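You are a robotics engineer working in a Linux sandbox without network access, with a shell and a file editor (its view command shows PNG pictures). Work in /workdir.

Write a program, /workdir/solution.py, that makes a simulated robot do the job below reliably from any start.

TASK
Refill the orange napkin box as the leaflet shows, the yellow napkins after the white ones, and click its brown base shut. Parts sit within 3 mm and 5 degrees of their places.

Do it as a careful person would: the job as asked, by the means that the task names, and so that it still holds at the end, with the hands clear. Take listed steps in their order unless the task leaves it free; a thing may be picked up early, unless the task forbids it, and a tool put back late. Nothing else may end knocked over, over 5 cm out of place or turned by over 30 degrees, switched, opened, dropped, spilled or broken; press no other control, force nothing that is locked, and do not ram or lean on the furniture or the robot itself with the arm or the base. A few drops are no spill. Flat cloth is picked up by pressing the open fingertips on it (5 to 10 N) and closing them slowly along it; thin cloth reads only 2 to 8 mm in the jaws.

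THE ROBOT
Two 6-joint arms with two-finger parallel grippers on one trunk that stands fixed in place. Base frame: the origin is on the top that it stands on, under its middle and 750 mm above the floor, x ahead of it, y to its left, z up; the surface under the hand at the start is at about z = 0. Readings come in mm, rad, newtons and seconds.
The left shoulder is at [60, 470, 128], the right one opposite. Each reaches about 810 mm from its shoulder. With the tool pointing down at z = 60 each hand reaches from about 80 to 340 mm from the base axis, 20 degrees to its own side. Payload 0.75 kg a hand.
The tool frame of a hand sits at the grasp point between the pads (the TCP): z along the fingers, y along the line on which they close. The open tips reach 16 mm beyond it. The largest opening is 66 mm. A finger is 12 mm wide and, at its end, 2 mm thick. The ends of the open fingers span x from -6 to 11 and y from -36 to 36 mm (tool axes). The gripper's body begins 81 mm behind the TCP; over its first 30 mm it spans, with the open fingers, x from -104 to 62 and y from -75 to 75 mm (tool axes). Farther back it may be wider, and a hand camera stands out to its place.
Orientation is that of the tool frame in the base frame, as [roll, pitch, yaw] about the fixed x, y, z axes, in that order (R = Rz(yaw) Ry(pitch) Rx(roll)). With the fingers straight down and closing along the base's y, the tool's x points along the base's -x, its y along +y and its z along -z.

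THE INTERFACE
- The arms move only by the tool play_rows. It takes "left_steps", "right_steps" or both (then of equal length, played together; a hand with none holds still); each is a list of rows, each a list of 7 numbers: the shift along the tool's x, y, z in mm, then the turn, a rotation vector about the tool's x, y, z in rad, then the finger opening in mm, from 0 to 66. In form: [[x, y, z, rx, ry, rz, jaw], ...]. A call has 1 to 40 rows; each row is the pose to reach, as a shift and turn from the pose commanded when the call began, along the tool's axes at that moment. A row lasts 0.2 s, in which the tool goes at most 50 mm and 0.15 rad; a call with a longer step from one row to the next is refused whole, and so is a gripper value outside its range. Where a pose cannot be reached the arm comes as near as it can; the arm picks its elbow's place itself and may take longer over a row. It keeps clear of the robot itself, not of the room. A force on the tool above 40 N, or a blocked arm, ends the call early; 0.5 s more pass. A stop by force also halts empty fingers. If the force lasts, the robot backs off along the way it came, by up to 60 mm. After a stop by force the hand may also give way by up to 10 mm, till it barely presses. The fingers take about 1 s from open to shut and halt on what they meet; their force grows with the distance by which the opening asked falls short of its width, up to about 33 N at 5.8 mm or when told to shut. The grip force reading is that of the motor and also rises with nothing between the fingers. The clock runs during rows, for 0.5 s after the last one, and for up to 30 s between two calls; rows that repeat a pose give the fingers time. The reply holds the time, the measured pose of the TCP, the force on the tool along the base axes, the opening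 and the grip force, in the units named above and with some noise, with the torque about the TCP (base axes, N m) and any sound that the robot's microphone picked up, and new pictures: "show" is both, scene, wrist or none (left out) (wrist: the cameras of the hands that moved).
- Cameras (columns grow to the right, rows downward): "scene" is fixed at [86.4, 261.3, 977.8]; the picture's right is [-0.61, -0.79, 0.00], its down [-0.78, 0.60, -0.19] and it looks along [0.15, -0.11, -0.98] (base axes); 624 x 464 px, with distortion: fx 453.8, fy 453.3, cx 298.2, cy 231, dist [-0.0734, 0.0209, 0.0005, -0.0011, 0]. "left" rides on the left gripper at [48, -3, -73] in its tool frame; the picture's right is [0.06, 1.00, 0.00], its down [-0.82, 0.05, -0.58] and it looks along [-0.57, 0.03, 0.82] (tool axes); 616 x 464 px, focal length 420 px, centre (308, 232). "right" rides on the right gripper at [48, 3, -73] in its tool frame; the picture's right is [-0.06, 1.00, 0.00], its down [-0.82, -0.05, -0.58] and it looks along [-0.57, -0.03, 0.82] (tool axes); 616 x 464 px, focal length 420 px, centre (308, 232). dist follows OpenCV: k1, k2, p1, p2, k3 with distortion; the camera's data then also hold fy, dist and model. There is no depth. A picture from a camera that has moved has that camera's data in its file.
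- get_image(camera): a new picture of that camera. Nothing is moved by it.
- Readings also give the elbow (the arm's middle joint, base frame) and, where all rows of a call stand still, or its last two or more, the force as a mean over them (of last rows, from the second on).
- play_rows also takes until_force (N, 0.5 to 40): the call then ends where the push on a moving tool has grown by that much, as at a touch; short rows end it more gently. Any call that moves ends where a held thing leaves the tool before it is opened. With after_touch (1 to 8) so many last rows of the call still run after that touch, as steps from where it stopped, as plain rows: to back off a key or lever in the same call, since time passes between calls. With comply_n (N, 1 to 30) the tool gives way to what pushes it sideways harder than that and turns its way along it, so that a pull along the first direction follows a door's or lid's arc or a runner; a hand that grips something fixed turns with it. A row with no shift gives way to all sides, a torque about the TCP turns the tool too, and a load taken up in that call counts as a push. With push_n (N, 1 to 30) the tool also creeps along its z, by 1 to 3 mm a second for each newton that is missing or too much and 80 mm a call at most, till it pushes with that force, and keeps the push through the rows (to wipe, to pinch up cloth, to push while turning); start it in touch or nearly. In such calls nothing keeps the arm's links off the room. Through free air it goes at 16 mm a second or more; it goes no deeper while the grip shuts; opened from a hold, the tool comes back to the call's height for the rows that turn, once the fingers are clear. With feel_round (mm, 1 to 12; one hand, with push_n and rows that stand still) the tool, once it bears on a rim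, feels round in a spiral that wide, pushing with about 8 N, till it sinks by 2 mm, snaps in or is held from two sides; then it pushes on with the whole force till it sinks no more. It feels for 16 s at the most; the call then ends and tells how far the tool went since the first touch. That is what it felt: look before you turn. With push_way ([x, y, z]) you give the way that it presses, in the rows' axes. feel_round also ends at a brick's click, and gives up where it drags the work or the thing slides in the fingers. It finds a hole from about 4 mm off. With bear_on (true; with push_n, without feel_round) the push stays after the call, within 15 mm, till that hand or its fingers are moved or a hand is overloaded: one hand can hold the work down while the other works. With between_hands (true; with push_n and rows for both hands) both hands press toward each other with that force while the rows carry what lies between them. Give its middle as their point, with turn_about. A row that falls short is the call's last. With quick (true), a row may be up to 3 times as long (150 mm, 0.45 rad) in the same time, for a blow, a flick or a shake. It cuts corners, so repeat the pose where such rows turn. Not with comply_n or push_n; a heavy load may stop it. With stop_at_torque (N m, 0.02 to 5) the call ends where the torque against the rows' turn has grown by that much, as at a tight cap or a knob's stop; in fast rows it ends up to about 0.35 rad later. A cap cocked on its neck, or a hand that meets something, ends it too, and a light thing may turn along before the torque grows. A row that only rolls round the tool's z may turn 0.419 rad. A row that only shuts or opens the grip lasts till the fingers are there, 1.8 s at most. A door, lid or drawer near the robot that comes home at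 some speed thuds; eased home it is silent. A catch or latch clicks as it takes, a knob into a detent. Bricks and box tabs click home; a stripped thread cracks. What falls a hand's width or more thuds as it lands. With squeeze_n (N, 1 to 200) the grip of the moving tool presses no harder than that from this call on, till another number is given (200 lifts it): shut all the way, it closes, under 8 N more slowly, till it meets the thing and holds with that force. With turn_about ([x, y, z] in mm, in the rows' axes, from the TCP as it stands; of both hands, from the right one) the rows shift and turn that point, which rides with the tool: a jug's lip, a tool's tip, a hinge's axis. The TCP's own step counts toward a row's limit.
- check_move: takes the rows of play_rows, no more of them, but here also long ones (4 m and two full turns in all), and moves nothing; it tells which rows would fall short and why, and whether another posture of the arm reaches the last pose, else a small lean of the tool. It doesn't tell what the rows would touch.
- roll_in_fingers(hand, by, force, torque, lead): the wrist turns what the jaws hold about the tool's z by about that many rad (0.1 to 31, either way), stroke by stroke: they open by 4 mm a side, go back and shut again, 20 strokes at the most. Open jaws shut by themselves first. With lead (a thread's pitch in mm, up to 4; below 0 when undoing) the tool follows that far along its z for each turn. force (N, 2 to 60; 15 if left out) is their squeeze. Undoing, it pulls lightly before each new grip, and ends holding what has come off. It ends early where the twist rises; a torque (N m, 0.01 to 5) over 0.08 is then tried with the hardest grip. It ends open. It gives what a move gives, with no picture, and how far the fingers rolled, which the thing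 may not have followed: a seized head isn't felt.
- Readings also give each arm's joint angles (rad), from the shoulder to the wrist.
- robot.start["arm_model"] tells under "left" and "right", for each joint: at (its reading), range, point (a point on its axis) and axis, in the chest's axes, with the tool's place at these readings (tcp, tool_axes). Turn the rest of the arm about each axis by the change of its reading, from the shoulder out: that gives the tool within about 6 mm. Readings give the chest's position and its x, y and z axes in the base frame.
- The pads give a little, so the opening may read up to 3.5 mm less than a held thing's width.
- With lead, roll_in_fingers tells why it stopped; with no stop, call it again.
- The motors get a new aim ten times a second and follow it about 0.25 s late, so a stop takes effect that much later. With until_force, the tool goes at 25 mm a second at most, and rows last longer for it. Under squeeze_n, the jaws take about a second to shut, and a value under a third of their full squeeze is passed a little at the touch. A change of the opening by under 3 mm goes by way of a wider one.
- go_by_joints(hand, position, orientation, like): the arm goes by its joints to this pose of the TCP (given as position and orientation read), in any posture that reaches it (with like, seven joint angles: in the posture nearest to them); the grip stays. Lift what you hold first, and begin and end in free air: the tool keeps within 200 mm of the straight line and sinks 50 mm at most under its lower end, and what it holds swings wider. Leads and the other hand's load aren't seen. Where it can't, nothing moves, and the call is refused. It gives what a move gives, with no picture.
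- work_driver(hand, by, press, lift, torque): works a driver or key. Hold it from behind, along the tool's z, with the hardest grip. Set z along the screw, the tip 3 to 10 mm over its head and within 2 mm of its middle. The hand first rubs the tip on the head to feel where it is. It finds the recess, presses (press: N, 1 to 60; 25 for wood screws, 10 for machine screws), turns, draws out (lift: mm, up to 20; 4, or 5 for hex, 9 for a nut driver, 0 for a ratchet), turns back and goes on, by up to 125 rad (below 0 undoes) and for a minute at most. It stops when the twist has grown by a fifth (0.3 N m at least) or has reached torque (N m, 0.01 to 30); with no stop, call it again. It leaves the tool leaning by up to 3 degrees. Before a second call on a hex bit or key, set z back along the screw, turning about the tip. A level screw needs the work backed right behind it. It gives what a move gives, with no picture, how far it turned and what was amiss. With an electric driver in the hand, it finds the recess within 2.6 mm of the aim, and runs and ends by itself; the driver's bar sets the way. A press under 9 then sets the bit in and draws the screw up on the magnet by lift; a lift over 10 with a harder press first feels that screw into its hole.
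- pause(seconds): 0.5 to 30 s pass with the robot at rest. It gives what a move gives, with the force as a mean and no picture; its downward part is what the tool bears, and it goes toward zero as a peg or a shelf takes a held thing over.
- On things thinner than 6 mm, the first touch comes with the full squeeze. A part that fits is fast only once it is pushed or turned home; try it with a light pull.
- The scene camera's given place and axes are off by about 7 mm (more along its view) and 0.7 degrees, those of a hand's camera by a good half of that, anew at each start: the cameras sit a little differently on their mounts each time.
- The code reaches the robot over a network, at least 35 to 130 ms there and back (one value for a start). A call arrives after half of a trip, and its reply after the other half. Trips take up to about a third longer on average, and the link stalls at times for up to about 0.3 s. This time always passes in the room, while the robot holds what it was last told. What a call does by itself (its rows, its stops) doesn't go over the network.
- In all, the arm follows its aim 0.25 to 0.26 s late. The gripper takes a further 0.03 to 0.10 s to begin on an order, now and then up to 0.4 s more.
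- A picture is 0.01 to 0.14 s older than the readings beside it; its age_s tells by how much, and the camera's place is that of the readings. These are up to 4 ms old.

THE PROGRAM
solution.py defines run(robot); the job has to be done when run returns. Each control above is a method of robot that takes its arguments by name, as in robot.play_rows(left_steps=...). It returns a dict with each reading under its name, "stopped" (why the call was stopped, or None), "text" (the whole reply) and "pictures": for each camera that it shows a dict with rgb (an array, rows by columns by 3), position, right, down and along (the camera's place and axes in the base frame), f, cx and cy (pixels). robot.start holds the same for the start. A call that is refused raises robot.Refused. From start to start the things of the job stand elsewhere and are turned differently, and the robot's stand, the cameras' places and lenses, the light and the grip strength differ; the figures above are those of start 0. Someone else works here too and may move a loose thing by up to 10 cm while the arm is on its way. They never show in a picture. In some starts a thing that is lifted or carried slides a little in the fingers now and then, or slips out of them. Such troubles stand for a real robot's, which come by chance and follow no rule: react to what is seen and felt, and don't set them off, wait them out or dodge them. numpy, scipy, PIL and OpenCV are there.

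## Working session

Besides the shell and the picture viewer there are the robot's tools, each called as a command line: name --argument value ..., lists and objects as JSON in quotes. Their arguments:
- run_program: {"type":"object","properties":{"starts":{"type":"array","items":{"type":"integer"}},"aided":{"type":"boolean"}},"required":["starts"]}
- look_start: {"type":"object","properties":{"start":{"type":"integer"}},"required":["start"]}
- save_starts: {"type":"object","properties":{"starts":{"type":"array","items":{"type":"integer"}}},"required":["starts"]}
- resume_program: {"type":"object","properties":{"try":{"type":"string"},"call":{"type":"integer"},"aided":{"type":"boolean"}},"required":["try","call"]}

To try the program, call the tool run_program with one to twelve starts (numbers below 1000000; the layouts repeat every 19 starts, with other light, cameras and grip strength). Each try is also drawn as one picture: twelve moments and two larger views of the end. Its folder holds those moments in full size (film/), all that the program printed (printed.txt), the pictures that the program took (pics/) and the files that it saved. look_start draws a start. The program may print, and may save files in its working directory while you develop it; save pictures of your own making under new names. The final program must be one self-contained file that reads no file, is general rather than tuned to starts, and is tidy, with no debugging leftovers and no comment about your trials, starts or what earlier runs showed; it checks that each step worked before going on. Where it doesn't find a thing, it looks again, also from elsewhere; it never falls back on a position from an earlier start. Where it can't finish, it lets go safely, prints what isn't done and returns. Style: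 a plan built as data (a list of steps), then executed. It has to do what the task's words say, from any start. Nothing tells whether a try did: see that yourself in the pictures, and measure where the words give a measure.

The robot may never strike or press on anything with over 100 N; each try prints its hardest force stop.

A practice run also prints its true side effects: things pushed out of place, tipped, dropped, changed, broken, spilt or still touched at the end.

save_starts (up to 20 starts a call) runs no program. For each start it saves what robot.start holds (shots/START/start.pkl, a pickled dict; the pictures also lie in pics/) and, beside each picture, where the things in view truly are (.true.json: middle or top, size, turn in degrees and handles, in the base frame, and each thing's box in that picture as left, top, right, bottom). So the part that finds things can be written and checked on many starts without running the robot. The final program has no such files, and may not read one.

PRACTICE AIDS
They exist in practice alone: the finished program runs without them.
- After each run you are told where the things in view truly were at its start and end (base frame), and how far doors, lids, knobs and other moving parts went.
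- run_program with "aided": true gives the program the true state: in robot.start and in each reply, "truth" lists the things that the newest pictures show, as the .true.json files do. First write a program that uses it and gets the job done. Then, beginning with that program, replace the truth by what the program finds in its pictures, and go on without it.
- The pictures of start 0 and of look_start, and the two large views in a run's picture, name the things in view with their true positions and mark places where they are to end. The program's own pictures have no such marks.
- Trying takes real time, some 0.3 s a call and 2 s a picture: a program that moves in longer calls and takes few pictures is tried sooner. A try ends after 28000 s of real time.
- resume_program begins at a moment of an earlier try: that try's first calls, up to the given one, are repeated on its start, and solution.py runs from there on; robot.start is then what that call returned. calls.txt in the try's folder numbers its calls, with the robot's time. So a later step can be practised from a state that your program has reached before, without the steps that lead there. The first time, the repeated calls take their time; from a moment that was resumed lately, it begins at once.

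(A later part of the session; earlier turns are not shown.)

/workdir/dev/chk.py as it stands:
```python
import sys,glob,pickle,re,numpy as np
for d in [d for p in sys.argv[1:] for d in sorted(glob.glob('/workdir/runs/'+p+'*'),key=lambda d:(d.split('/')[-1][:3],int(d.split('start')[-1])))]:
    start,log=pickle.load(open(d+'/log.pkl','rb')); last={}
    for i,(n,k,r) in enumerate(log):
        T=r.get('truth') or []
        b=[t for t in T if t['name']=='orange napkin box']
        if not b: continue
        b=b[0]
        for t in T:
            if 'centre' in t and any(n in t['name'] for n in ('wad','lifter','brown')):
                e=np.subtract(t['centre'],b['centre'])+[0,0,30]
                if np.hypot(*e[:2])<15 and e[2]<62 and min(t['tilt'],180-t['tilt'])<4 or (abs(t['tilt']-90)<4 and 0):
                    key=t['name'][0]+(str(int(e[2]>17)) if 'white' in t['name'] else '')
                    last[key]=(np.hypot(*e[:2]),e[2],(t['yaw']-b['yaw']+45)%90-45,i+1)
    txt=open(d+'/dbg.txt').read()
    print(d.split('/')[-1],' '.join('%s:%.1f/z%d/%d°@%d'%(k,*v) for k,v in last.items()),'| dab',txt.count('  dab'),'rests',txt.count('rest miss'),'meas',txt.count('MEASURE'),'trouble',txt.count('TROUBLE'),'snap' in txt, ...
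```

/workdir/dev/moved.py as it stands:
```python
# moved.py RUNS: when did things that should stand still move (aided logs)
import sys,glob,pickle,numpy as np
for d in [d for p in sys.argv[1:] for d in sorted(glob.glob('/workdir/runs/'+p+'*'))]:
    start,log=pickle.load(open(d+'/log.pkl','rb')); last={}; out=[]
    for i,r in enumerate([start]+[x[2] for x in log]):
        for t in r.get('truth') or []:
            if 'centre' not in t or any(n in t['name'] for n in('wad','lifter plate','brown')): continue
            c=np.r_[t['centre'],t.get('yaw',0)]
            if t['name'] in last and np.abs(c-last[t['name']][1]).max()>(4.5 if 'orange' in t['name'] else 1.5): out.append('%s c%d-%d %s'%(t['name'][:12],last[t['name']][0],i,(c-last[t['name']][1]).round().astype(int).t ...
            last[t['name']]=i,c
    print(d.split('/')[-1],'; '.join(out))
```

run_program --starts '[406,407,409,410,412,414,415,416,418,419,420,421]' --aided true

```text
start 406: the program ran to its end; ended at 318 s after 179 calls; force stops 0; side effects: none; picture: runs/028_start406/film.png
truly, at the start (base frame, mm): orange napkin box middle [260.0, -104.0, 30.0], turned 80.0 degrees; white napkin wad middle [262.0, 437.0, 61.0], turned -89.0 degrees; white napkin wad middle [264.0, 389.0, 61.0], turned -89.0 degrees; yellow napkin wad middle [266.0, 341.0, 61.0], turned -89.0 degrees; lifter plate middle [293.0, 250.0, 15.0], turned -123.0 degrees; brown snap base middle [276.0, 106.0, 36.0], turned -88.0 degrees; spray bottle middle [540.0, -610.0, 135.0], turned 110.0 degrees; standing paper napkin middle [299.0, -290.0, 90.0], its own corners [[298.0, -258.0, 40.0], [303.0, -322.0, 40.0], [305.0, -332.0, 138.0], [292.0, -248.0, 138.0]], 8% lying open; sponge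 middle [510.0, -460.0, 16.0]; refill board middle [270.0, 248.0, 19.0], turned -88.0 degrees; open paper napkin middle [290.0, -530.0, 1.0], its own corners [[193.0, -418.0, 0.0], [178.0, -627.0, 0.0], [387.0, -642.0, 0.0], [402.0, -433.0, 0.0]], 100% lying open; full napkin box middle [300.0, -290.0, 35.0], turned -82.0 degrees; pepper shaker middle [530.0, -320.0, 44.0], turned -90.0 degrees; napkin box base middle [448.0, 342.0, 7.0], turned -82.0 degrees; boxed napkin stack middle [300.0, -290.0, 22.0]; full napkin box base middle [300.0, -290.0, 7.0], turned -82.0 degrees
truly, at the end (base frame, mm): orange napkin box middle [261.0, -104.0, 30.0], turned 80.0 degrees; lifter plate middle [262.0, -103.0, 51.0], turned -100.0 degrees; brown snap base middle [261.0, -104.0, 58.0], turned -100.0 degrees; standing paper napkin middle [299.0, -290.0, 90.0], its own corners [[298.0, -258.0, 40.0], [303.0, -322.0, 40.0], [305.0, -332.0, 138.0], [292.0, -248.0, 138.0]], 8% lying open; full napkin box middle [300.0, -290.0, 35.0], turned -82.0 degrees; boxed napkin stack middle [300.0, -290.0, 22.0]; open paper napkin middle [290.0, -530.0, 1.0], its own corners [[193.0, -418.0, 0.0], [178.0, -627.0, 0.0], [387.0, -642.0, 0.0], [402.0, -433.0, 0.0]], 100% lying open; full napkin box base middle [300.0, -290.0, 7.0], turned -82.0 degrees; refill board middle [270.0, 248.0, 19.0], turned -88.0 degrees; napkin box base middle [448.0, 342.0, 7.0], turned -82.0 degrees; napkin wrapper middle [238.0, 688.0, 19.0]; napkin stack middle [235.0, 696.0, 17.0]; sponge middle [510.0, -460.0, 16.0]; pepper shaker middle [530.0, -320.0, 44.0], turned -90.0 degrees; spray bottle middle [540.0, -610.0, 135.0], turned 110.0 degrees; salt shaker middle [520.0, -250.0, 44.0], turned -90.0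 degrees
The box is refilled and its base is shut.

start 407: the program ran to its end; ended at 414 s after 227 calls; force stops 0; side effects: none; picture: runs/028_start407/film.png
truly, at the start (base frame, mm): orange napkin box middle [227.0, -100.0, 30.0], turned 85.0 degrees; white napkin wad middle [242.0, 412.0, 61.0], turned -85.0 degrees; white napkin wad middle [246.0, 364.0, 61.0], turned -85.0 degrees; yellow napkin wad middle [250.0, 317.0, 61.0], turned -85.0 degrees; lifter plate middle [259.0, 196.0, 15.0], turned 74.0 degrees; brown snap base middle [270.0, 81.0, 36.0], turned -85.0 degrees; napkin box leaflet middle [481.0, 82.0, 133.0], turned -97.0 degrees; standing paper napkin middle [299.0, -290.0, 90.0], its own corners [[298.0, -258.0, 40.0], [303.0, -322.0, 40.0], [305.0, -332.0, 138.0], [292.0, -248.0, 138.0]], 8% lying open; full napkin box middle [300.0, -290.0, 35.0], turned -82.0 degrees; refill board middle [258.0, 223.0, 19.0], turned -85.0 degrees; boxed napkin stack middle [300.0, -290.0, 22.0]; full napkin box base middle [300.0, -290.0, 7.0], turned -82.0 degrees; napkin box base middle [446.0, 456.0, 7.0], turned -98.0 degrees; pepper shaker middle [530.0, -320.0, 44.0], turned -90.0 degrees; napkin box middle [597.0, 408.0, 30.0], turned -105.0 degrees
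truly, at the end (base frame, mm): orange napkin box middle [230.0, -102.0, 30.0], turned 86.0 degrees; lifter plate middle [230.0, -103.0, 51.0], turned 86.0 degrees; brown snap base middle [230.0, -102.0, 58.0], turned -94.0 degrees; standing paper napkin middle [299.0, -290.0, 90.0], its own corners [[298.0, -258.0, 40.0], [303.0, -322.0, 40.0], [305.0, -332.0, 138.0], [292.0, -248.0, 138.0]], 8% lying open; full napkin box middle [300.0, -290.0, 35.0], turned -82.0 degrees; boxed napkin stack middle [300.0, -290.0, 22.0]; open paper napkin middle [290.0, -530.0, 1.0], its own corners [[193.0, -418.0, 0.0], [178.0, -627.0, 0.0], [387.0, -642.0, 0.0], [402.0, -433.0, 0.0]], 100% lying open; full napkin box base middle [300.0, -290.0, 7.0], turned -82.0 degrees; napkin box base middle [446.0, 456.0, 7.0], turned -98.0 degrees; refill board middle [258.0, 223.0, 19.0], turned -85.0 degrees; napkin wrapper middle [238.0, 688.0, 19.0]; napkin stack middle [235.0, 696.0, 17.0]; sponge middle [510.0, -460.0, 16.0]; pepper shaker middle [530.0, -320.0, 44.0], turned -90.0 degrees; spray bottle middle [540.0, -610.0, 135.0], turned 110.0 degrees; salt shaker middle [520.0, -250.0, 44.0], turned -90.0 degrees
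The box is refilled and its base is shut.

start 409: the program ran to its end; ended at 462 s after 236 calls; force stops 0; side effects: none; picture: runs/028_start409/film.png
truly, at the start (base frame, mm): orange napkin box middle [236.0, -81.0, 30.0], turned 66.0 degrees; white napkin wad middle [249.0, 429.0, 61.0], turned -85.0 degrees; white napkin wad middle [252.0, 381.0, 61.0], turned -85.0 degrees; yellow napkin wad middle [255.0, 333.0, 61.0], turned -85.0 degrees; lifter plate middle [217.0, 239.0, 15.0], turned 102.0 degrees; brown snap base middle [267.0, 97.0, 36.0], turned -87.0 degrees; sponge middle [510.0, -460.0, 16.0]; spray bottle middle [540.0, -610.0, 135.0], turned 110.0 degrees; standing paper napkin middle [299.0, -290.0, 90.0], its own corners [[298.0, -258.0, 40.0], [303.0, -322.0, 40.0], [305.0, -332.0, 138.0], [292.0, -248.0, 138.0]], 8% lying open; open paper napkin middle [290.0, -530.0, 1.0], its own corners [[193.0, -418.0, 0.0], [178.0, -627.0, 0.0], [387.0, -642.0, 0.0], [402.0, -433.0, 0.0]], 100% lying open; full napkin box middle [300.0, -290.0, 35.0], turned -82.0 degrees; pepper shaker middle [530.0, -320.0, 44.0], turned -90.0 degrees; boxed napkin stack middle [300.0, -290.0, 22.0]; full napkin box base middle [300.0, -290.0, 7.0], turned -82.0 degrees; salt shaker middle [520.0, -250.0, 44.0], turned -90.0 degrees; napkin box base middle [442.0, 426.0, 7.0], turned -87.0 degrees
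truly, at the end (base frame, mm): orange napkin box middle [237.0, -81.0, 30.0], turned 67.0 degrees; lifter plate middle [238.0, -81.0, 51.0], turned 157.0 degrees; brown snap base middle [237.0, -81.0, 58.0], turned -113.0 degrees; standing paper napkin middle [299.0, -290.0, 90.0], its own corners [[298.0, -258.0, 40.0], [303.0, -322.0, 40.0], [305.0, -332.0, 138.0], [292.0, -248.0, 138.0]], 8% lying open; full napkin box middle [300.0, -290.0, 35.0], turned -82.0 degrees; open paper napkin middle [290.0, -530.0, 1.0], its own corners [[193.0, -418.0, 0.0], [178.0, -627.0, 0.0], [387.0, -642.0, 0.0], [402.0, -433.0, 0.0]], 100% lying open; boxed napkin stack middle [300.0, -290.0, 22.0]; full napkin box base middle [300.0, -290.0, 7.0], turned -82.0 degrees; refill board middle [260.0, 239.0, 19.0], turned -87.0 degrees; napkin box base middle [442.0, 426.0, 7.0], turned -87.0 degrees; napkin wrapper middle [238.0, 688.0, 19.0]; sponge middle [510.0, -460.0, 16.0]; napkin stack middle [235.0, 696.0, 17.0]; pepper shaker middle [530.0, -320.0, 44.0], turned -90.0 degrees; spray bottle middle [540.0, -610.0, 135.0], turned 110.0 degrees; salt shaker middle [520.0, -250.0, 44.0], turned -90.0 degrees
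The box is refilled and its base is shut.

start 410: the program ran to its end; ended at 407 s after 213 calls; force stops 0; side effects: none; picture: runs/028_start410/film.png
truly, at the start (base frame, mm): orange napkin box middle [175.0, -116.0, 30.0], turned -84.0 degrees; white napkin wad middle [249.0, 435.0, 61.0], turned -83.0 degrees; white napkin wad middle [253.0, 387.0, 61.0], turned -83.0 degrees; yellow napkin wad middle [257.0, 339.0, 61.0], turned -83.0 degrees; lifter plate middle [193.0, 239.0, 15.0], turned 128.0 degrees; brown snap base middle [275.0, 104.0, 36.0], turned -86.0 degrees; sponge middle [510.0, -460.0, 16.0]; spray bottle middle [540.0, -610.0, 135.0], turned 110.0 degrees; spray bottle trigger middle [553.0, -644.0, 225.0], turned to -0.0 degrees (shut 0.0, open 20.0); standing paper napkin middle [299.0, -290.0, 90.0], its own corners [[298.0, -258.0, 40.0], [303.0, -322.0, 40.0], [305.0, -332.0, 138.0], [292.0, -248.0, 138.0]], 8% lying open; open paper napkin middle [290.0, -530.0, 1.0], its own corners [[193.0, -418.0, 0.0], [178.0, -627.0, 0.0], [387.0, -642.0, 0.0], [402.0, -433.0, 0.0]], 100% lying open; full napkin box middle [300.0, -290.0, 35.0], turned -82.0 degrees; pepper shaker middle [530.0, -320.0, 44.0], turned -90.0 degrees; boxed napkin stack middle [300.0, -290.0, 22.0]; full napkin box base middle [300.0, -290.0, 7.0], turned -82.0 degrees; salt shaker middle [520.0, -250.0, 44.0], turned -90.0 degrees
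truly, at the end (base frame, mm): orange napkin box middle [179.0, -115.0, 30.0], turned -82.0 degrees; brown snap base middle [179.0, -115.0, 58.0], turned -82.0 degrees; standing paper napkin middle [299.0, -290.0, 90.0], its own corners [[298.0, -258.0, 40.0], [303.0, -322.0, 40.0], [305.0, -332.0, 138.0], [292.0, -248.0, 138.0]], 8% lying open; full napkin box middle [300.0, -290.0, 35.0], turned -82.0 degrees; open paper napkin middle [290.0, -530.0, 1.0], its own corners [[193.0, -418.0, 0.0], [178.0, -627.0, 0.0], [387.0, -642.0, 0.0], [402.0, -433.0, 0.0]], 100% lying open; boxed napkin stack middle [300.0, -290.0, 22.0]; full napkin box base middle [300.0, -290.0, 7.0], turned -82.0 degrees; refill board middle [264.0, 246.0, 19.0], turned -86.0 degrees; napkin box base middle [452.0, 376.0, 7.0], turned -86.0 degrees; napkin wrapper middle [238.0, 688.0, 19.0]; napkin stack middle [235.0, 696.0, 17.0]; sponge middle [510.0, -460.0, 16.0]; spray bottle trigger middle [553.0, -644.0, 225.0], turned to -0.0 degrees (shut 0.0, open 20.0); pepper shaker middle [530.0, -320.0, 44.0], turned -90.0 degrees; spray bottle middle [540.0, -610.0, 135.0], turned 110.0 degrees; salt shaker middle [520.0, -250.0, 44.0], turned -90.0 degrees
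truly, parts that move: spray bottle trigger turns from 0 (shut) to 20 (open) degrees: -0 at the start, -0 to -0 on the way, -0 at the end
The box is refilled and its base is shut.

start 412: the program ran to its end; ended at 387 s after 216 calls; force stops 0; side effects: none; picture: runs/028_start412/film.png
truly, at the start (base frame, mm): orange napkin box middle [258.0, -107.0, 30.0], turned -35.0 degrees; white napkin wad middle [244.0, 415.0, 61.0], turned -83.0 degrees; white napkin wad middle [248.0, 367.0, 61.0], turned -83.0 degrees; yellow napkin wad middle [252.0, 319.0, 61.0], turned -83.0 degrees; lifter plate middle [202.0, 192.0, 15.0], turned -66.0 degrees; brown snap base middle [270.0, 84.0, 36.0], turned -85.0 degrees; napkin box leaflet middle [514.0, 29.0, 133.0], turned -95.0 degrees; refill board middle [259.0, 225.0, 19.0], turned -85.0 degrees; standing paper napkin middle [299.0, -290.0, 90.0], its own corners [[298.0, -258.0, 40.0], [303.0, -322.0, 40.0], [305.0, -332.0, 138.0], [292.0, -248.0, 138.0]], 8% lying open; full napkin box middle [300.0, -290.0, 35.0], turned -82.0 degrees; boxed napkin stack middle [300.0, -290.0, 22.0]; salt shaker middle [520.0, -250.0, 44.0], turned -90.0 degrees; full napkin box base middle [300.0, -290.0, 7.0], turned -82.0 degrees; napkin box base middle [446.0, 399.0, 7.0], turned -92.0 degrees; pepper shaker middle [530.0, -320.0, 44.0], turned -90.0 degrees; napkin box middle [602.0, 369.0, 30.0], turned -98.0 degrees
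truly, at the end (base frame, mm): orange napkin box middle [260.0, -108.0, 30.0], turned -34.0 degrees; lifter plate middle [260.0, -109.0, 51.0], turned -34.0 degrees; brown snap base middle [260.0, -108.0, 58.0], turned -124.0 degrees; standing paper napkin middle [299.0, -290.0, 90.0], its own corners [[298.0, -258.0, 40.0], [303.0, -322.0, 40.0], [305.0, -332.0, 138.0], [292.0, -248.0, 138.0]], 8% lying open; full napkin box middle [300.0, -290.0, 35.0], turned -82.0 degrees; open paper napkin middle [290.0, -530.0, 1.0], its own corners [[193.0, -418.0, 0.0], [178.0, -627.0, 0.0], [387.0, -642.0, 0.0], [402.0, -433.0, 0.0]], 100% lying open; boxed napkin stack middle [300.0, -290.0, 22.0]; full napkin box base middle [300.0, -290.0, 7.0], turned -82.0 degrees; napkin box base middle [446.0, 399.0, 7.0], turned -92.0 degrees; refill board middle [259.0, 225.0, 19.0], turned -85.0 degrees; napkin wrapper middle [238.0, 688.0, 19.0]; napkin stack middle [235.0, 696.0, 17.0]; sponge middle [510.0, -460.0, 16.0]; pepper shaker middle [530.0, -320.0, 44.0], turned -90.0 degrees; spray bottle middle [540.0, -610.0, 135.0], turned 110.0 degrees; salt shaker middle [520.0, -250.0, 44.0], turned -90.0 degrees
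The box is refilled and its base is shut.

start 414: the program ran to its end; ended at 399 s after 214 calls; force stops 0; side effects: none; picture: runs/028_start414/film.png
truly, at the start (base frame, mm): orange napkin box middle [254.0, -29.0, 30.0], turned -100.0 degrees; white napkin wad middle [325.0, 481.0, 61.0], turned -93.0 degrees; white napkin wad middle [323.0, 433.0, 61.0], turned -93.0 degrees; yellow napkin wad middle [321.0, 385.0, 61.0], turned -93.0 degrees; lifter plate middle [337.0, 293.0, 15.0], turned -66.0 degrees; brown snap base middle [313.0, 150.0, 36.0], turned -92.0 degrees; open paper napkin middle [340.0, -480.0, 1.0], its own corners [[243.0, -368.0, 0.0], [228.0, -577.0, 0.0], [437.0, -592.0, 0.0], [452.0, -383.0, 0.0]], 100% lying open; spray bottle middle [590.0, -560.0, 135.0], turned 110.0 degrees; spray bottle trigger middle [603.0, -594.0, 225.0], turned to -0.0 degrees (shut 0.0, open 20.0); sponge middle [560.0, -410.0, 16.0]; standing paper napkin middle [349.0, -240.0, 90.0], its own corners [[348.0, -208.0, 40.0], [353.0, -272.0, 40.0], [355.0, -282.0, 138.0], [342.0, -198.0, 138.0]], 8% lying open; napkin box base middle [495.0, 433.0, 7.0], turned -86.0 degrees; full napkin box middle [350.0, -240.0, 35.0], turned -82.0 degrees; boxed napkin stack middle [350.0, -240.0, 22.0]; full napkin box base middle [350.0, -240.0, 7.0], turned -82.0 degrees; refill board middle [318.0, 291.0, 19.0], turned -92.0 degrees
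truly, at the end (base frame, mm): orange napkin box middle [258.0, -28.0, 30.0], turned -98.0 degrees; lifter plate middle [259.0, -29.0, 51.0], turned -98.0 degrees; brown snap base middle [258.0, -28.0, 58.0], turned -98.0 degrees; standing paper napkin middle [349.0, -240.0, 90.0], its own corners [[348.0, -208.0, 40.0], [353.0, -272.0, 40.0], [355.0, -282.0, 138.0], [342.0, -198.0, 138.0]], 8% lying open; open paper napkin middle [340.0, -480.0, 1.0], its own corners [[243.0, -368.0, 0.0], [228.0, -577.0, 0.0], [437.0, -592.0, 0.0], [452.0, -383.0, 0.0]], 100% lying open; refill board middle [318.0, 291.0, 19.0], turned -92.0 degrees; full napkin box middle [350.0, -240.0, 35.0], turned -82.0 degrees; boxed napkin stack middle [350.0, -240.0, 22.0]; full napkin box base middle [350.0, -240.0, 7.0], turned -82.0 degrees; napkin box base middle [495.0, 433.0, 7.0], turned -86.0 degrees; spray bottle trigger middle [603.0, -594.0, 225.0], turned to -0.0 degrees (shut 0.0, open 20.0); napkin wrapper middle [288.0, 738.0, 19.0]; sponge middle [560.0, -410.0, 16.0]; spray bottle middle [590.0, -560.0, 135.0], turned 110.0 degrees; pepper shaker middle [580.0, -270.0, 44.0], turned -90.0 degrees
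truly, parts that move: spray bottle trigger turns from 0 (shut) to 20 (open) degrees: -0 at the start, -0 to -0 on the way, -0 at the end
The box is refilled and its base is shut.

start 415: the program ran to its end; ended at 441 s after 235 calls; force stops 0; side effects: none; picture: runs/028_start415/film.png
truly, at the start (base frame, mm): orange napkin box middle [334.0, -40.0, 30.0], turned -82.0 degrees; white napkin wad middle [325.0, 484.0, 61.0], turned -92.0 degrees; white napkin wad middle [322.0, 436.0, 61.0], turned -92.0 degrees; yellow napkin wad middle [319.0, 389.0, 61.0], turned -92.0 degrees; lifter plate middle [275.0, 283.0, 15.0], turned -80.0 degrees; brown snap base middle [303.0, 153.0, 36.0], turned -94.0 degrees; open paper napkin middle [340.0, -480.0, 1.0], its own corners [[243.0, -368.0, 0.0], [228.0, -577.0, 0.0], [437.0, -592.0, 0.0], [452.0, -383.0, 0.0]], 100% lying open; spray bottle middle [590.0, -560.0, 135.0], turned 110.0 degrees; spray bottle trigger middle [603.0, -594.0, 225.0], turned to -0.0 degrees (shut 0.0, open 20.0); sponge middle [560.0, -410.0, 16.0]; standing paper napkin middle [349.0, -240.0, 90.0], its own corners [[348.0, -208.0, 40.0], [353.0, -272.0, 40.0], [355.0, -282.0, 138.0], [342.0, -198.0, 138.0]], 8% lying open; full napkin box middle [350.0, -240.0, 35.0], turned -82.0 degrees; napkin box base middle [474.0, 459.0, 7.0], turned -87.0 degrees; boxed napkin stack middle [350.0, -240.0, 22.0]; full napkin box base middle [350.0, -240.0, 7.0], turned -82.0 degrees; refill board middle [312.0, 295.0, 19.0], turned -94.0 degrees
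truly, at the end (base frame, mm): orange napkin box middle [338.0, -40.0, 30.0], turned -80.0 degrees; lifter plate middle [339.0, -40.0, 51.0], turned -80.0 degrees; brown snap base middle [338.0, -40.0, 58.0], turned -80.0 degrees; standing paper napkin middle [349.0, -240.0, 90.0], its own corners [[348.0, -208.0, 40.0], [353.0, -272.0, 40.0], [355.0, -282.0, 138.0], [342.0, -198.0, 138.0]], 8% lying open; open paper napkin middle [340.0, -480.0, 1.0], its own corners [[243.0, -368.0, 0.0], [228.0, -577.0, 0.0], [437.0, -592.0, 0.0], [452.0, -383.0, 0.0]], 100% lying open; refill board middle [312.0, 295.0, 19.0], turned -94.0 degrees; full napkin box middle [350.0, -240.0, 35.0], turned -82.0 degrees; boxed napkin stack middle [350.0, -240.0, 22.0]; full napkin box base middle [350.0, -240.0, 7.0], turned -82.0 degrees; napkin box base middle [474.0, 459.0, 7.0], turned -87.0 degrees; napkin wrapper middle [288.0, 738.0, 19.0]; spray bottle trigger middle [603.0, -594.0, 225.0], turned to -0.0 degrees (shut 0.0, open 20.0); napkin stack middle [285.0, 746.0, 17.0]; sponge middle [560.0, -410.0, 16.0]; spray bottle middle [590.0, -560.0, 135.0], turned 110.0 degrees; pepper shaker middle [580.0, -270.0, 44.0], turned -90.0 degrees
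truly, parts that move: spray bottle trigger turns from 0 (shut) to 20 (open) degrees: -0 at the start, -0 to -0 on the way, -0 at the end
The box is refilled and its base is shut.

start 416: the program ran to its end; ended at 355 s after 194 calls; force stops 0; side effects: none; picture: runs/028_start416/film.png
truly, at the start (base frame, mm): orange napkin box middle [224.0, -131.0, 30.0], turned 79.0 degrees; white napkin wad middle [285.0, 410.0, 61.0], turned -93.0 degrees; white napkin wad middle [283.0, 362.0, 61.0], turned -93.0 degrees; yellow napkin wad middle [281.0, 314.0, 61.0], turned -93.0 degrees; lifter plate middle [278.0, 199.0, 15.0], turned -108.0 degrees; brown snap base middle [270.0, 78.0, 36.0], turned -93.0 degrees; napkin box leaflet middle [503.0, 24.0, 133.0], turned -90.0 degrees; refill board middle [277.0, 220.0, 19.0], turned -93.0 degrees; standing paper napkin middle [299.0, -290.0, 90.0], its own corners [[298.0, -258.0, 40.0], [303.0, -322.0, 40.0], [305.0, -332.0, 138.0], [292.0, -248.0, 138.0]], 8% lying open; napkin box base middle [443.0, 370.0, 7.0], turned -87.0 degrees; full napkin box middle [300.0, -290.0, 35.0], turned -82.0 degrees; boxed napkin stack middle [300.0, -290.0, 22.0]; full napkin box base middle [300.0, -290.0, 7.0], turned -82.0 degrees; napkin box middle [601.0, 354.0, 30.0], turned -94.0 degrees; pepper shaker middle [530.0, -320.0, 44.0], turned -90.0 degrees
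truly, at the end (base frame, mm): orange napkin box middle [225.0, -129.0, 30.0], turned 79.0 degrees; lifter plate middle [225.0, -130.0, 51.0], turned -101.0 degrees; brown snap base middle [225.0, -129.0, 58.0], turned -101.0 degrees; standing paper napkin middle [299.0, -290.0, 90.0], its own corners [[298.0, -258.0, 40.0], [303.0, -322.0, 40.0], [305.0, -332.0, 138.0], [292.0, -248.0, 138.0]], 8% lying open; full napkin box middle [300.0, -290.0, 35.0], turned -82.0 degrees; boxed napkin stack middle [300.0, -290.0, 22.0]; open paper napkin middle [290.0, -530.0, 1.0], its own corners [[193.0, -418.0, 0.0], [178.0, -627.0, 0.0], [387.0, -642.0, 0.0], [402.0, -433.0, 0.0]], 100% lying open; full napkin box base middle [300.0, -290.0, 7.0], turned -82.0 degrees; napkin box base middle [443.0, 370.0, 7.0], turned -87.0 degrees; refill board middle [277.0, 220.0, 19.0], turned -93.0 degrees; napkin wrapper middle [238.0, 688.0, 19.0]; sponge middle [510.0, -460.0, 16.0]; pepper shaker middle [530.0, -320.0, 44.0], turned -90.0 degrees; spray bottle middle [540.0, -610.0, 135.0], turned 110.0 degrees; salt shaker middle [520.0, -250.0, 44.0], turned -90.0 degrees; napkin box middle [601.0, 354.0, 30.0], turned -94.0 degrees
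The box is refilled and its base is shut.

start 418: the program ran to its end; ended at 370 s after 203 calls; force stops 0; side effects: none; picture: runs/028_start418/film.png
truly, at the start (base frame, mm): orange napkin box middle [305.0, -72.0, 30.0], turned -120.0 degrees; white napkin wad middle [334.0, 484.0, 61.0], turned -90.0 degrees; white napkin wad middle [333.0, 436.0, 61.0], turned -90.0 degrees; yellow napkin wad middle [332.0, 388.0, 61.0], turned -90.0 degrees; lifter plate middle [297.0, 307.0, 15.0], turned -174.0 degrees; brown snap base middle [326.0, 152.0, 36.0], turned -91.0 degrees; open paper napkin middle [340.0, -480.0, 1.0], its own corners [[243.0, -368.0, 0.0], [228.0, -577.0, 0.0], [437.0, -592.0, 0.0], [452.0, -383.0, 0.0]], 100% lying open; spray bottle middle [590.0, -560.0, 135.0], turned 110.0 degrees; spray bottle trigger middle [603.0, -594.0, 225.0], turned to -0.0 degrees (shut 0.0, open 20.0); refill board middle [330.0, 294.0, 19.0], turned -91.0 degrees; sponge middle [560.0, -410.0, 16.0]; standing paper napkin middle [349.0, -240.0, 90.0], its own corners [[348.0, -208.0, 40.0], [353.0, -272.0, 40.0], [355.0, -282.0, 138.0], [342.0, -198.0, 138.0]], 8% lying open; full napkin box middle [350.0, -240.0, 35.0], turned -82.0 degrees; boxed napkin stack middle [350.0, -240.0, 22.0]; full napkin box base middle [350.0, -240.0, 7.0], turned -82.0 degrees; napkin box base middle [504.0, 435.0, 7.0], turned -88.0 degrees
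truly, at the end (base frame, mm): orange napkin box middle [304.0, -77.0, 30.0], turned -118.0 degrees; lifter plate middle [304.0, -76.0, 51.0], turned 151.0 degrees; brown snap base middle [304.0, -77.0, 58.0], turned -118.0 degrees; standing paper napkin middle [349.0, -240.0, 90.0], its own corners [[348.0, -208.0, 40.0], [353.0, -272.0, 40.0], [355.0, -282.0, 138.0], [342.0, -198.0, 138.0]], 8% lying open; open paper napkin middle [340.0, -480.0, 1.0], its own corners [[243.0, -368.0, 0.0], [228.0, -577.0, 0.0], [437.0, -592.0, 0.0], [452.0, -383.0, 0.0]], 100% lying open; refill board middle [330.0, 294.0, 19.0], turned -91.0 degrees; full napkin box middle [350.0, -240.0, 35.0], turned -82.0 degrees; boxed napkin stack middle [350.0, -240.0, 22.0]; full napkin box base middle [350.0, -240.0, 7.0], turned -82.0 degrees; napkin box base middle [504.0, 435.0, 7.0], turned -88.0 degrees; spray bottle trigger middle [603.0, -594.0, 225.0], turned to -0.0 degrees (shut 0.0, open 20.0); napkin wrapper middle [288.0, 738.0, 19.0]; sponge middle [560.0, -410.0, 16.0]; spray bottle middle [590.0, -560.0, 135.0], turned 110.0 degrees; napkin stack middle [285.0, 746.0, 17.0]; pepper shaker middle [580.0, -270.0, 44.0], turned -90.0 degrees
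truly, parts that move: spray bottle trigger turns from 0 (shut) to 20 (open) degrees: -0 at the start, -0 to -0 on the way, -0 at the end
The box is refilled and its base is shut.

start 419: the program ran to its end; ended at 425 s after 222 calls; force stops 0; side effects: none; picture: runs/028_start419/film.png
truly, at the start (base frame, mm): orange napkin box middle [273.0, -48.0, 30.0], turned -103.0 degrees; white napkin wad middle [271.0, 496.0, 61.0], turned -95.0 degrees; white napkin wad middle [269.0, 448.0, 61.0], turned -94.0 degrees; yellow napkin wad middle [265.0, 400.0, 61.0], turned -94.0 degrees; lifter plate middle [290.0, 279.0, 15.0], turned 156.0 degrees; brown snap base middle [252.0, 165.0, 36.0], turned -93.0 degrees; spray bottle trigger middle [553.0, -594.0, 225.0], turned to -0.0 degrees (shut 0.0, open 20.0); spray bottle middle [540.0, -560.0, 135.0], turned 110.0 degrees; sponge middle [510.0, -410.0, 16.0]; open paper napkin middle [290.0, -480.0, 1.0], its own corners [[193.0, -368.0, 0.0], [178.0, -577.0, 0.0], [387.0, -592.0, 0.0], [402.0, -383.0, 0.0]], 100% lying open; standing paper napkin middle [299.0, -240.0, 90.0], its own corners [[298.0, -208.0, 40.0], [303.0, -272.0, 40.0], [305.0, -282.0, 138.0], [292.0, -198.0, 138.0]], 8% lying open; pepper shaker middle [530.0, -270.0, 44.0], turned -90.0 degrees; full napkin box middle [300.0, -240.0, 35.0], turned -82.0 degrees; boxed napkin stack middle [300.0, -240.0, 22.0]; full napkin box base middle [300.0, -240.0, 7.0], turned -82.0 degrees; refill board middle [260.0, 306.0, 19.0], turned -93.0 degrees
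truly, at the end (base frame, mm): orange napkin box middle [274.0, -48.0, 30.0], turned -102.0 degrees; lifter plate middle [276.0, -47.0, 51.0], turned 168.0 degrees; brown snap base middle [274.0, -48.0, 58.0], turned -102.0 degrees; standing paper napkin middle [299.0, -240.0, 90.0], its own corners [[298.0, -208.0, 40.0], [303.0, -272.0, 40.0], [305.0, -282.0, 138.0], [292.0, -198.0, 138.0]], 8% lying open; open paper napkin middle [290.0, -480.0, 1.0], its own corners [[193.0, -368.0, 0.0], [178.0, -577.0, 0.0], [387.0, -592.0, 0.0], [402.0, -383.0, 0.0]], 100% lying open; refill board middle [260.0, 306.0, 19.0], turned -93.0 degrees; full napkin box middle [300.0, -240.0, 35.0], turned -82.0 degrees; boxed napkin stack middle [300.0, -240.0, 22.0]; full napkin box base middle [300.0, -240.0, 7.0], turned -82.0 degrees; napkin box base middle [442.0, 490.0, 7.0], turned -98.0 degrees; spray bottle trigger middle [553.0, -594.0, 225.0], turned to -0.0 degrees (shut 0.0, open 20.0); spray bottle middle [540.0, -560.0, 135.0], turned 110.0 degrees; sponge middle [510.0, -410.0, 16.0]; napkin wrapper middle [238.0, 738.0, 19.0]; napkin stack middle [235.0, 746.0, 17.0]; pepper shaker middle [530.0, -270.0, 44.0], turned -90.0 degrees
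truly, parts that move: spray bottle trigger turns from 0 (shut) to 20 (open) degrees: -0 at the start, -0 to -0 on the way, -0 at the end
The box is refilled and its base is shut.

start 420: the program ran to its end; ended at 356 s after 193 calls; force stops 0; side effects: none; picture: runs/028_start420/film.png
truly, at the start (base frame, mm): orange napkin box middle [208.0, -71.0, 30.0], turned -144.0 degrees; white napkin wad middle [261.0, 454.0, 61.0], turned -89.0 degrees; white napkin wad middle [260.0, 407.0, 61.0], turned -89.0 degrees; yellow napkin wad middle [260.0, 359.0, 61.0], turned -89.0 degrees; lifter plate middle [240.0, 270.0, 15.0], turned -68.0 degrees; brown snap base middle [260.0, 123.0, 36.0], turned -90.0 degrees; spray bottle middle [540.0, -560.0, 135.0], turned 110.0 degrees; sponge middle [510.0, -410.0, 16.0]; open paper napkin middle [290.0, -480.0, 1.0], its own corners [[193.0, -368.0, 0.0], [178.0, -577.0, 0.0], [387.0, -592.0, 0.0], [402.0, -383.0, 0.0]], 100% lying open; standing paper napkin middle [299.0, -240.0, 90.0], its own corners [[298.0, -208.0, 40.0], [303.0, -272.0, 40.0], [305.0, -282.0, 138.0], [292.0, -198.0, 138.0]], 8% lying open; pepper shaker middle [530.0, -270.0, 44.0], turned -90.0 degrees; full napkin box middle [300.0, -240.0, 35.0], turned -82.0 degrees; boxed napkin stack middle [300.0, -240.0, 22.0]; full napkin box base middle [300.0, -240.0, 7.0], turned -82.0 degrees; salt shaker middle [520.0, -200.0, 44.0], turned -90.0 degrees; napkin box base middle [431.0, 471.0, 7.0], turned -95.0 degrees
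truly, at the end (base frame, mm): orange napkin box middle [209.0, -70.0, 30.0], turned -144.0 degrees; lifter plate middle [209.0, -71.0, 51.0], turned -144.0 degrees; brown snap base middle [209.0, -70.0, 58.0], turned -54.0 degrees; standing paper napkin middle [299.0, -240.0, 90.0], its own corners [[298.0, -208.0, 40.0], [303.0, -272.0, 40.0], [305.0, -282.0, 138.0], [292.0, -198.0, 138.0]], 8% lying open; open paper napkin middle [290.0, -480.0, 1.0], its own corners [[193.0, -368.0, 0.0], [178.0, -577.0, 0.0], [387.0, -592.0, 0.0], [402.0, -383.0, 0.0]], 100% lying open; full napkin box middle [300.0, -240.0, 35.0], turned -82.0 degrees; refill board middle [260.0, 265.0, 19.0], turned -90.0 degrees; boxed napkin stack middle [300.0, -240.0, 22.0]; napkin box base middle [431.0, 471.0, 7.0], turned -95.0 degrees; full napkin box base middle [300.0, -240.0, 7.0], turned -82.0 degrees; spray bottle trigger middle [553.0, -594.0, 225.0], turned to -0.0 degrees (shut 0.0, open 20.0); sponge middle [510.0, -410.0, 16.0]; spray bottle middle [540.0, -560.0, 135.0], turned 110.0 degrees; napkin wrapper middle [238.0, 738.0, 19.0]; pepper shaker middle [530.0, -270.0, 44.0], turned -90.0 degrees; napkin box middle [586.0, 434.0, 30.0], turned -101.0 degrees
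truly, parts that move: spray bottle trigger turns from 0 (shut) to 20 (open) degrees: -0 at the start, -0 to -0 on the way, -0 at the end
The box is refilled and its base is shut.

start 421: the program ran to its end; ended at 556 s after 286 calls; force stops 0; side effects: none; picture: runs/028_start421/film.png
truly, at the start (base frame, mm): orange napkin box middle [221.0, -128.0, 30.0], turned -151.0 degrees; white napkin wad middle [310.0, 405.0, 61.0], turned -90.0 degrees; white napkin wad middle [310.0, 357.0, 61.0], turned -90.0 degrees; yellow napkin wad middle [310.0, 309.0, 61.0], turned -90.0 degrees; lifter plate middle [305.0, 192.0, 15.0], turned -179.0 degrees; brown snap base middle [310.0, 73.0, 36.0], turned -90.0 degrees; refill board middle [310.0, 215.0, 19.0], turned -90.0 degrees; napkin box leaflet middle [534.0, 53.0, 133.0], turned -92.0 degrees; full napkin box middle [350.0, -290.0, 35.0], turned -82.0 degrees; napkin box base middle [484.0, 462.0, 7.0], turned -103.0 degrees; full napkin box base middle [350.0, -290.0, 7.0], turned -82.0 degrees; napkin box middle [632.0, 404.0, 30.0], turned -109.0 degrees; salt shaker middle [570.0, -250.0, 44.0], turned -90.0 degrees; pepper shaker middle [580.0, -320.0, 44.0], turned -90.0 degrees
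truly, at the end (base frame, mm): orange napkin box middle [222.0, -142.0, 30.0], turned -146.0 degrees; lifter plate middle [222.0, -141.0, 51.0], turned 124.0 degrees; brown snap base middle [222.0, -142.0, 58.0], turned -146.0 degrees; standing paper napkin middle [349.0, -290.0, 90.0], its own corners [[348.0, -258.0, 40.0], [353.0, -322.0, 40.0], [355.0, -332.0, 138.0], [342.0, -248.0, 138.0]], 8% lying open; full napkin box middle [350.0, -290.0, 35.0], turned -82.0 degrees; open paper napkin middle [340.0, -530.0, 1.0], its own corners [[243.0, -418.0, 0.0], [228.0, -627.0, 0.0], [437.0, -642.0, 0.0], [452.0, -433.0, 0.0]], 100% lying open; boxed napkin stack middle [350.0, -290.0, 22.0]; full napkin box base middle [350.0, -290.0, 7.0], turned -82.0 degrees; refill board middle [310.0, 215.0, 19.0], turned -90.0 degrees; napkin box base middle [484.0, 462.0, 7.0], turned -103.0 degrees; napkin wrapper middle [288.0, 688.0, 19.0]; napkin stack middle [285.0, 696.0, 17.0]; sponge middle [560.0, -460.0, 16.0]; pepper shaker middle [580.0, -320.0, 44.0], turned -90.0 degrees; spray bottle middle [590.0, -610.0, 135.0], turned 110.0 degrees; salt shaker middle [570.0, -250.0, 44.0], turned -90.0 degrees
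lay the second white wad in the box: the white wad does not lie flat in the middle of the box
The box is refilled and its base is shut.
```

```bash
cd /workdir && python3 dev/chk.py 028; python3 dev/moved.py 028; ls runs | tail -30
```

```text
028_start406 w0:1.4/z9/1°@179 w1:0.0/z23/0°@179 y:1.4/z37/0°@179 l:1.4/z51/0°@179 b:0.0/z58/0°@179 | dab 1 rests 5 meas 7 trouble 0 True False
028_start407 w0:0.0/z9/0°@227 w1:2.2/z23/-1°@227 y:1.0/z37/0°@227 l:1.0/z51/0°@227 b:0.0/z58/0°@227 | dab 2 rests 11 meas 9 trouble 0 True False
028_start409 w0:2.2/z9/0°@236 w1:2.2/z23/-1°@236 y:1.0/z37/-1°@236 l:1.0/z51/0°@236 b:0.0/z58/0°@236 | dab 6 rests 7 meas 13 trouble 0 True False
028_start410 w0:1.0/z9/0°@213 w1:2.2/z23/0°@213 y:1.4/z37/0°@213 l:1.4/z51/0°@213 b:0.0/z58/0°@213 | dab 2 rests 5 meas 11 trouble 0 True False
028_start412 w0:0.0/z9/0°@216 w1:1.4/z23/0°@216 y:1.4/z37/0°@216 l:1.0/z51/0°@216 b:0.0/z58/0°@216 | dab 3 rests 10 meas 9 trouble 0 True False
028_start414 w0:3.0/z9/0°@214 w1:3.2/z23/-1°@214 y:1.0/z37/-2°@214 l:1.4/z51/0°@214 b:0.0/z58/0°@214 | dab 5 rests 6 meas 11 trouble 0 True False
028_start415 w0:2.2/z9/-1°@235 w1:0.0/z23/0°@235 y:1.0/z37/0°@235 l:1.0/z51/0°@235 b:0.0/z58/0°@235 | dab 3 rests 10 meas 11 trouble 0 True False
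028_start416 w0:2.0/z9/1°@194 w1:2.2/z23/0°@194 y:1.4/z37/-1°@194 l:1.0/z51/0°@194 b:0.0/z58/0°@194 | dab 3 rests 5 meas 9 trouble 0 True False
028_start418 w0:2.2/z9/-1°@203 w1:0.0/z23/-1°@203 y:1.4/z37/-2°@203 l:1.0/z51/-1°@203 b:0.0/z58/0°@203 | dab 1 rests 7 meas 9 trouble 0 True False
028_start419 w0:1.0/z9/0°@222 w1:2.2/z23/-1°@222 y:0.0/z37/-1°@222 l:2.2/z51/0°@222 b:0.0/z58/0°@222 | dab 4 rests 6 meas 11 trouble 0 True False
028_start420 w0:1.4/z9/0°@192 w1:1.4/z23/0°@192 y:2.2/z37/0°@192 l:1.0/z51/0°@192 b:0.0/z58/0°@192 | dab 2 rests 5 meas 8 trouble 0 True False
028_start421 w0:3.0/z9/0°@286 w1:3.0/z23/0°@286 y:1.0/z37/0°@286 l:1.0/z51/0°@286 b:0.0/z58/0°@286 | dab 10 rests 10 meas 18 trouble 1 True False
028_start406 
028_start407 
028_start409 
028_start410 
028_start412 
028_start414 
028_start415 
028_start416 
028_start418 
028_start419 
028_start420 
028_start421 orange napki c35-36 [-1, -9, 0, -1]
025_start309
025_start310
025_start311
026_start301
026_start302
026_start304
027_start304
027_start399
027_start400
027_start401
027_start402
027_start403
027_start404
027_start405
027_start408
027_start411
027_start413
027_start417
028_start406
028_start407
028_start409
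028_start410
028_start412
028_start414
028_start415
028_start416
028_start418
028_start419
028_start420
028_start421
```

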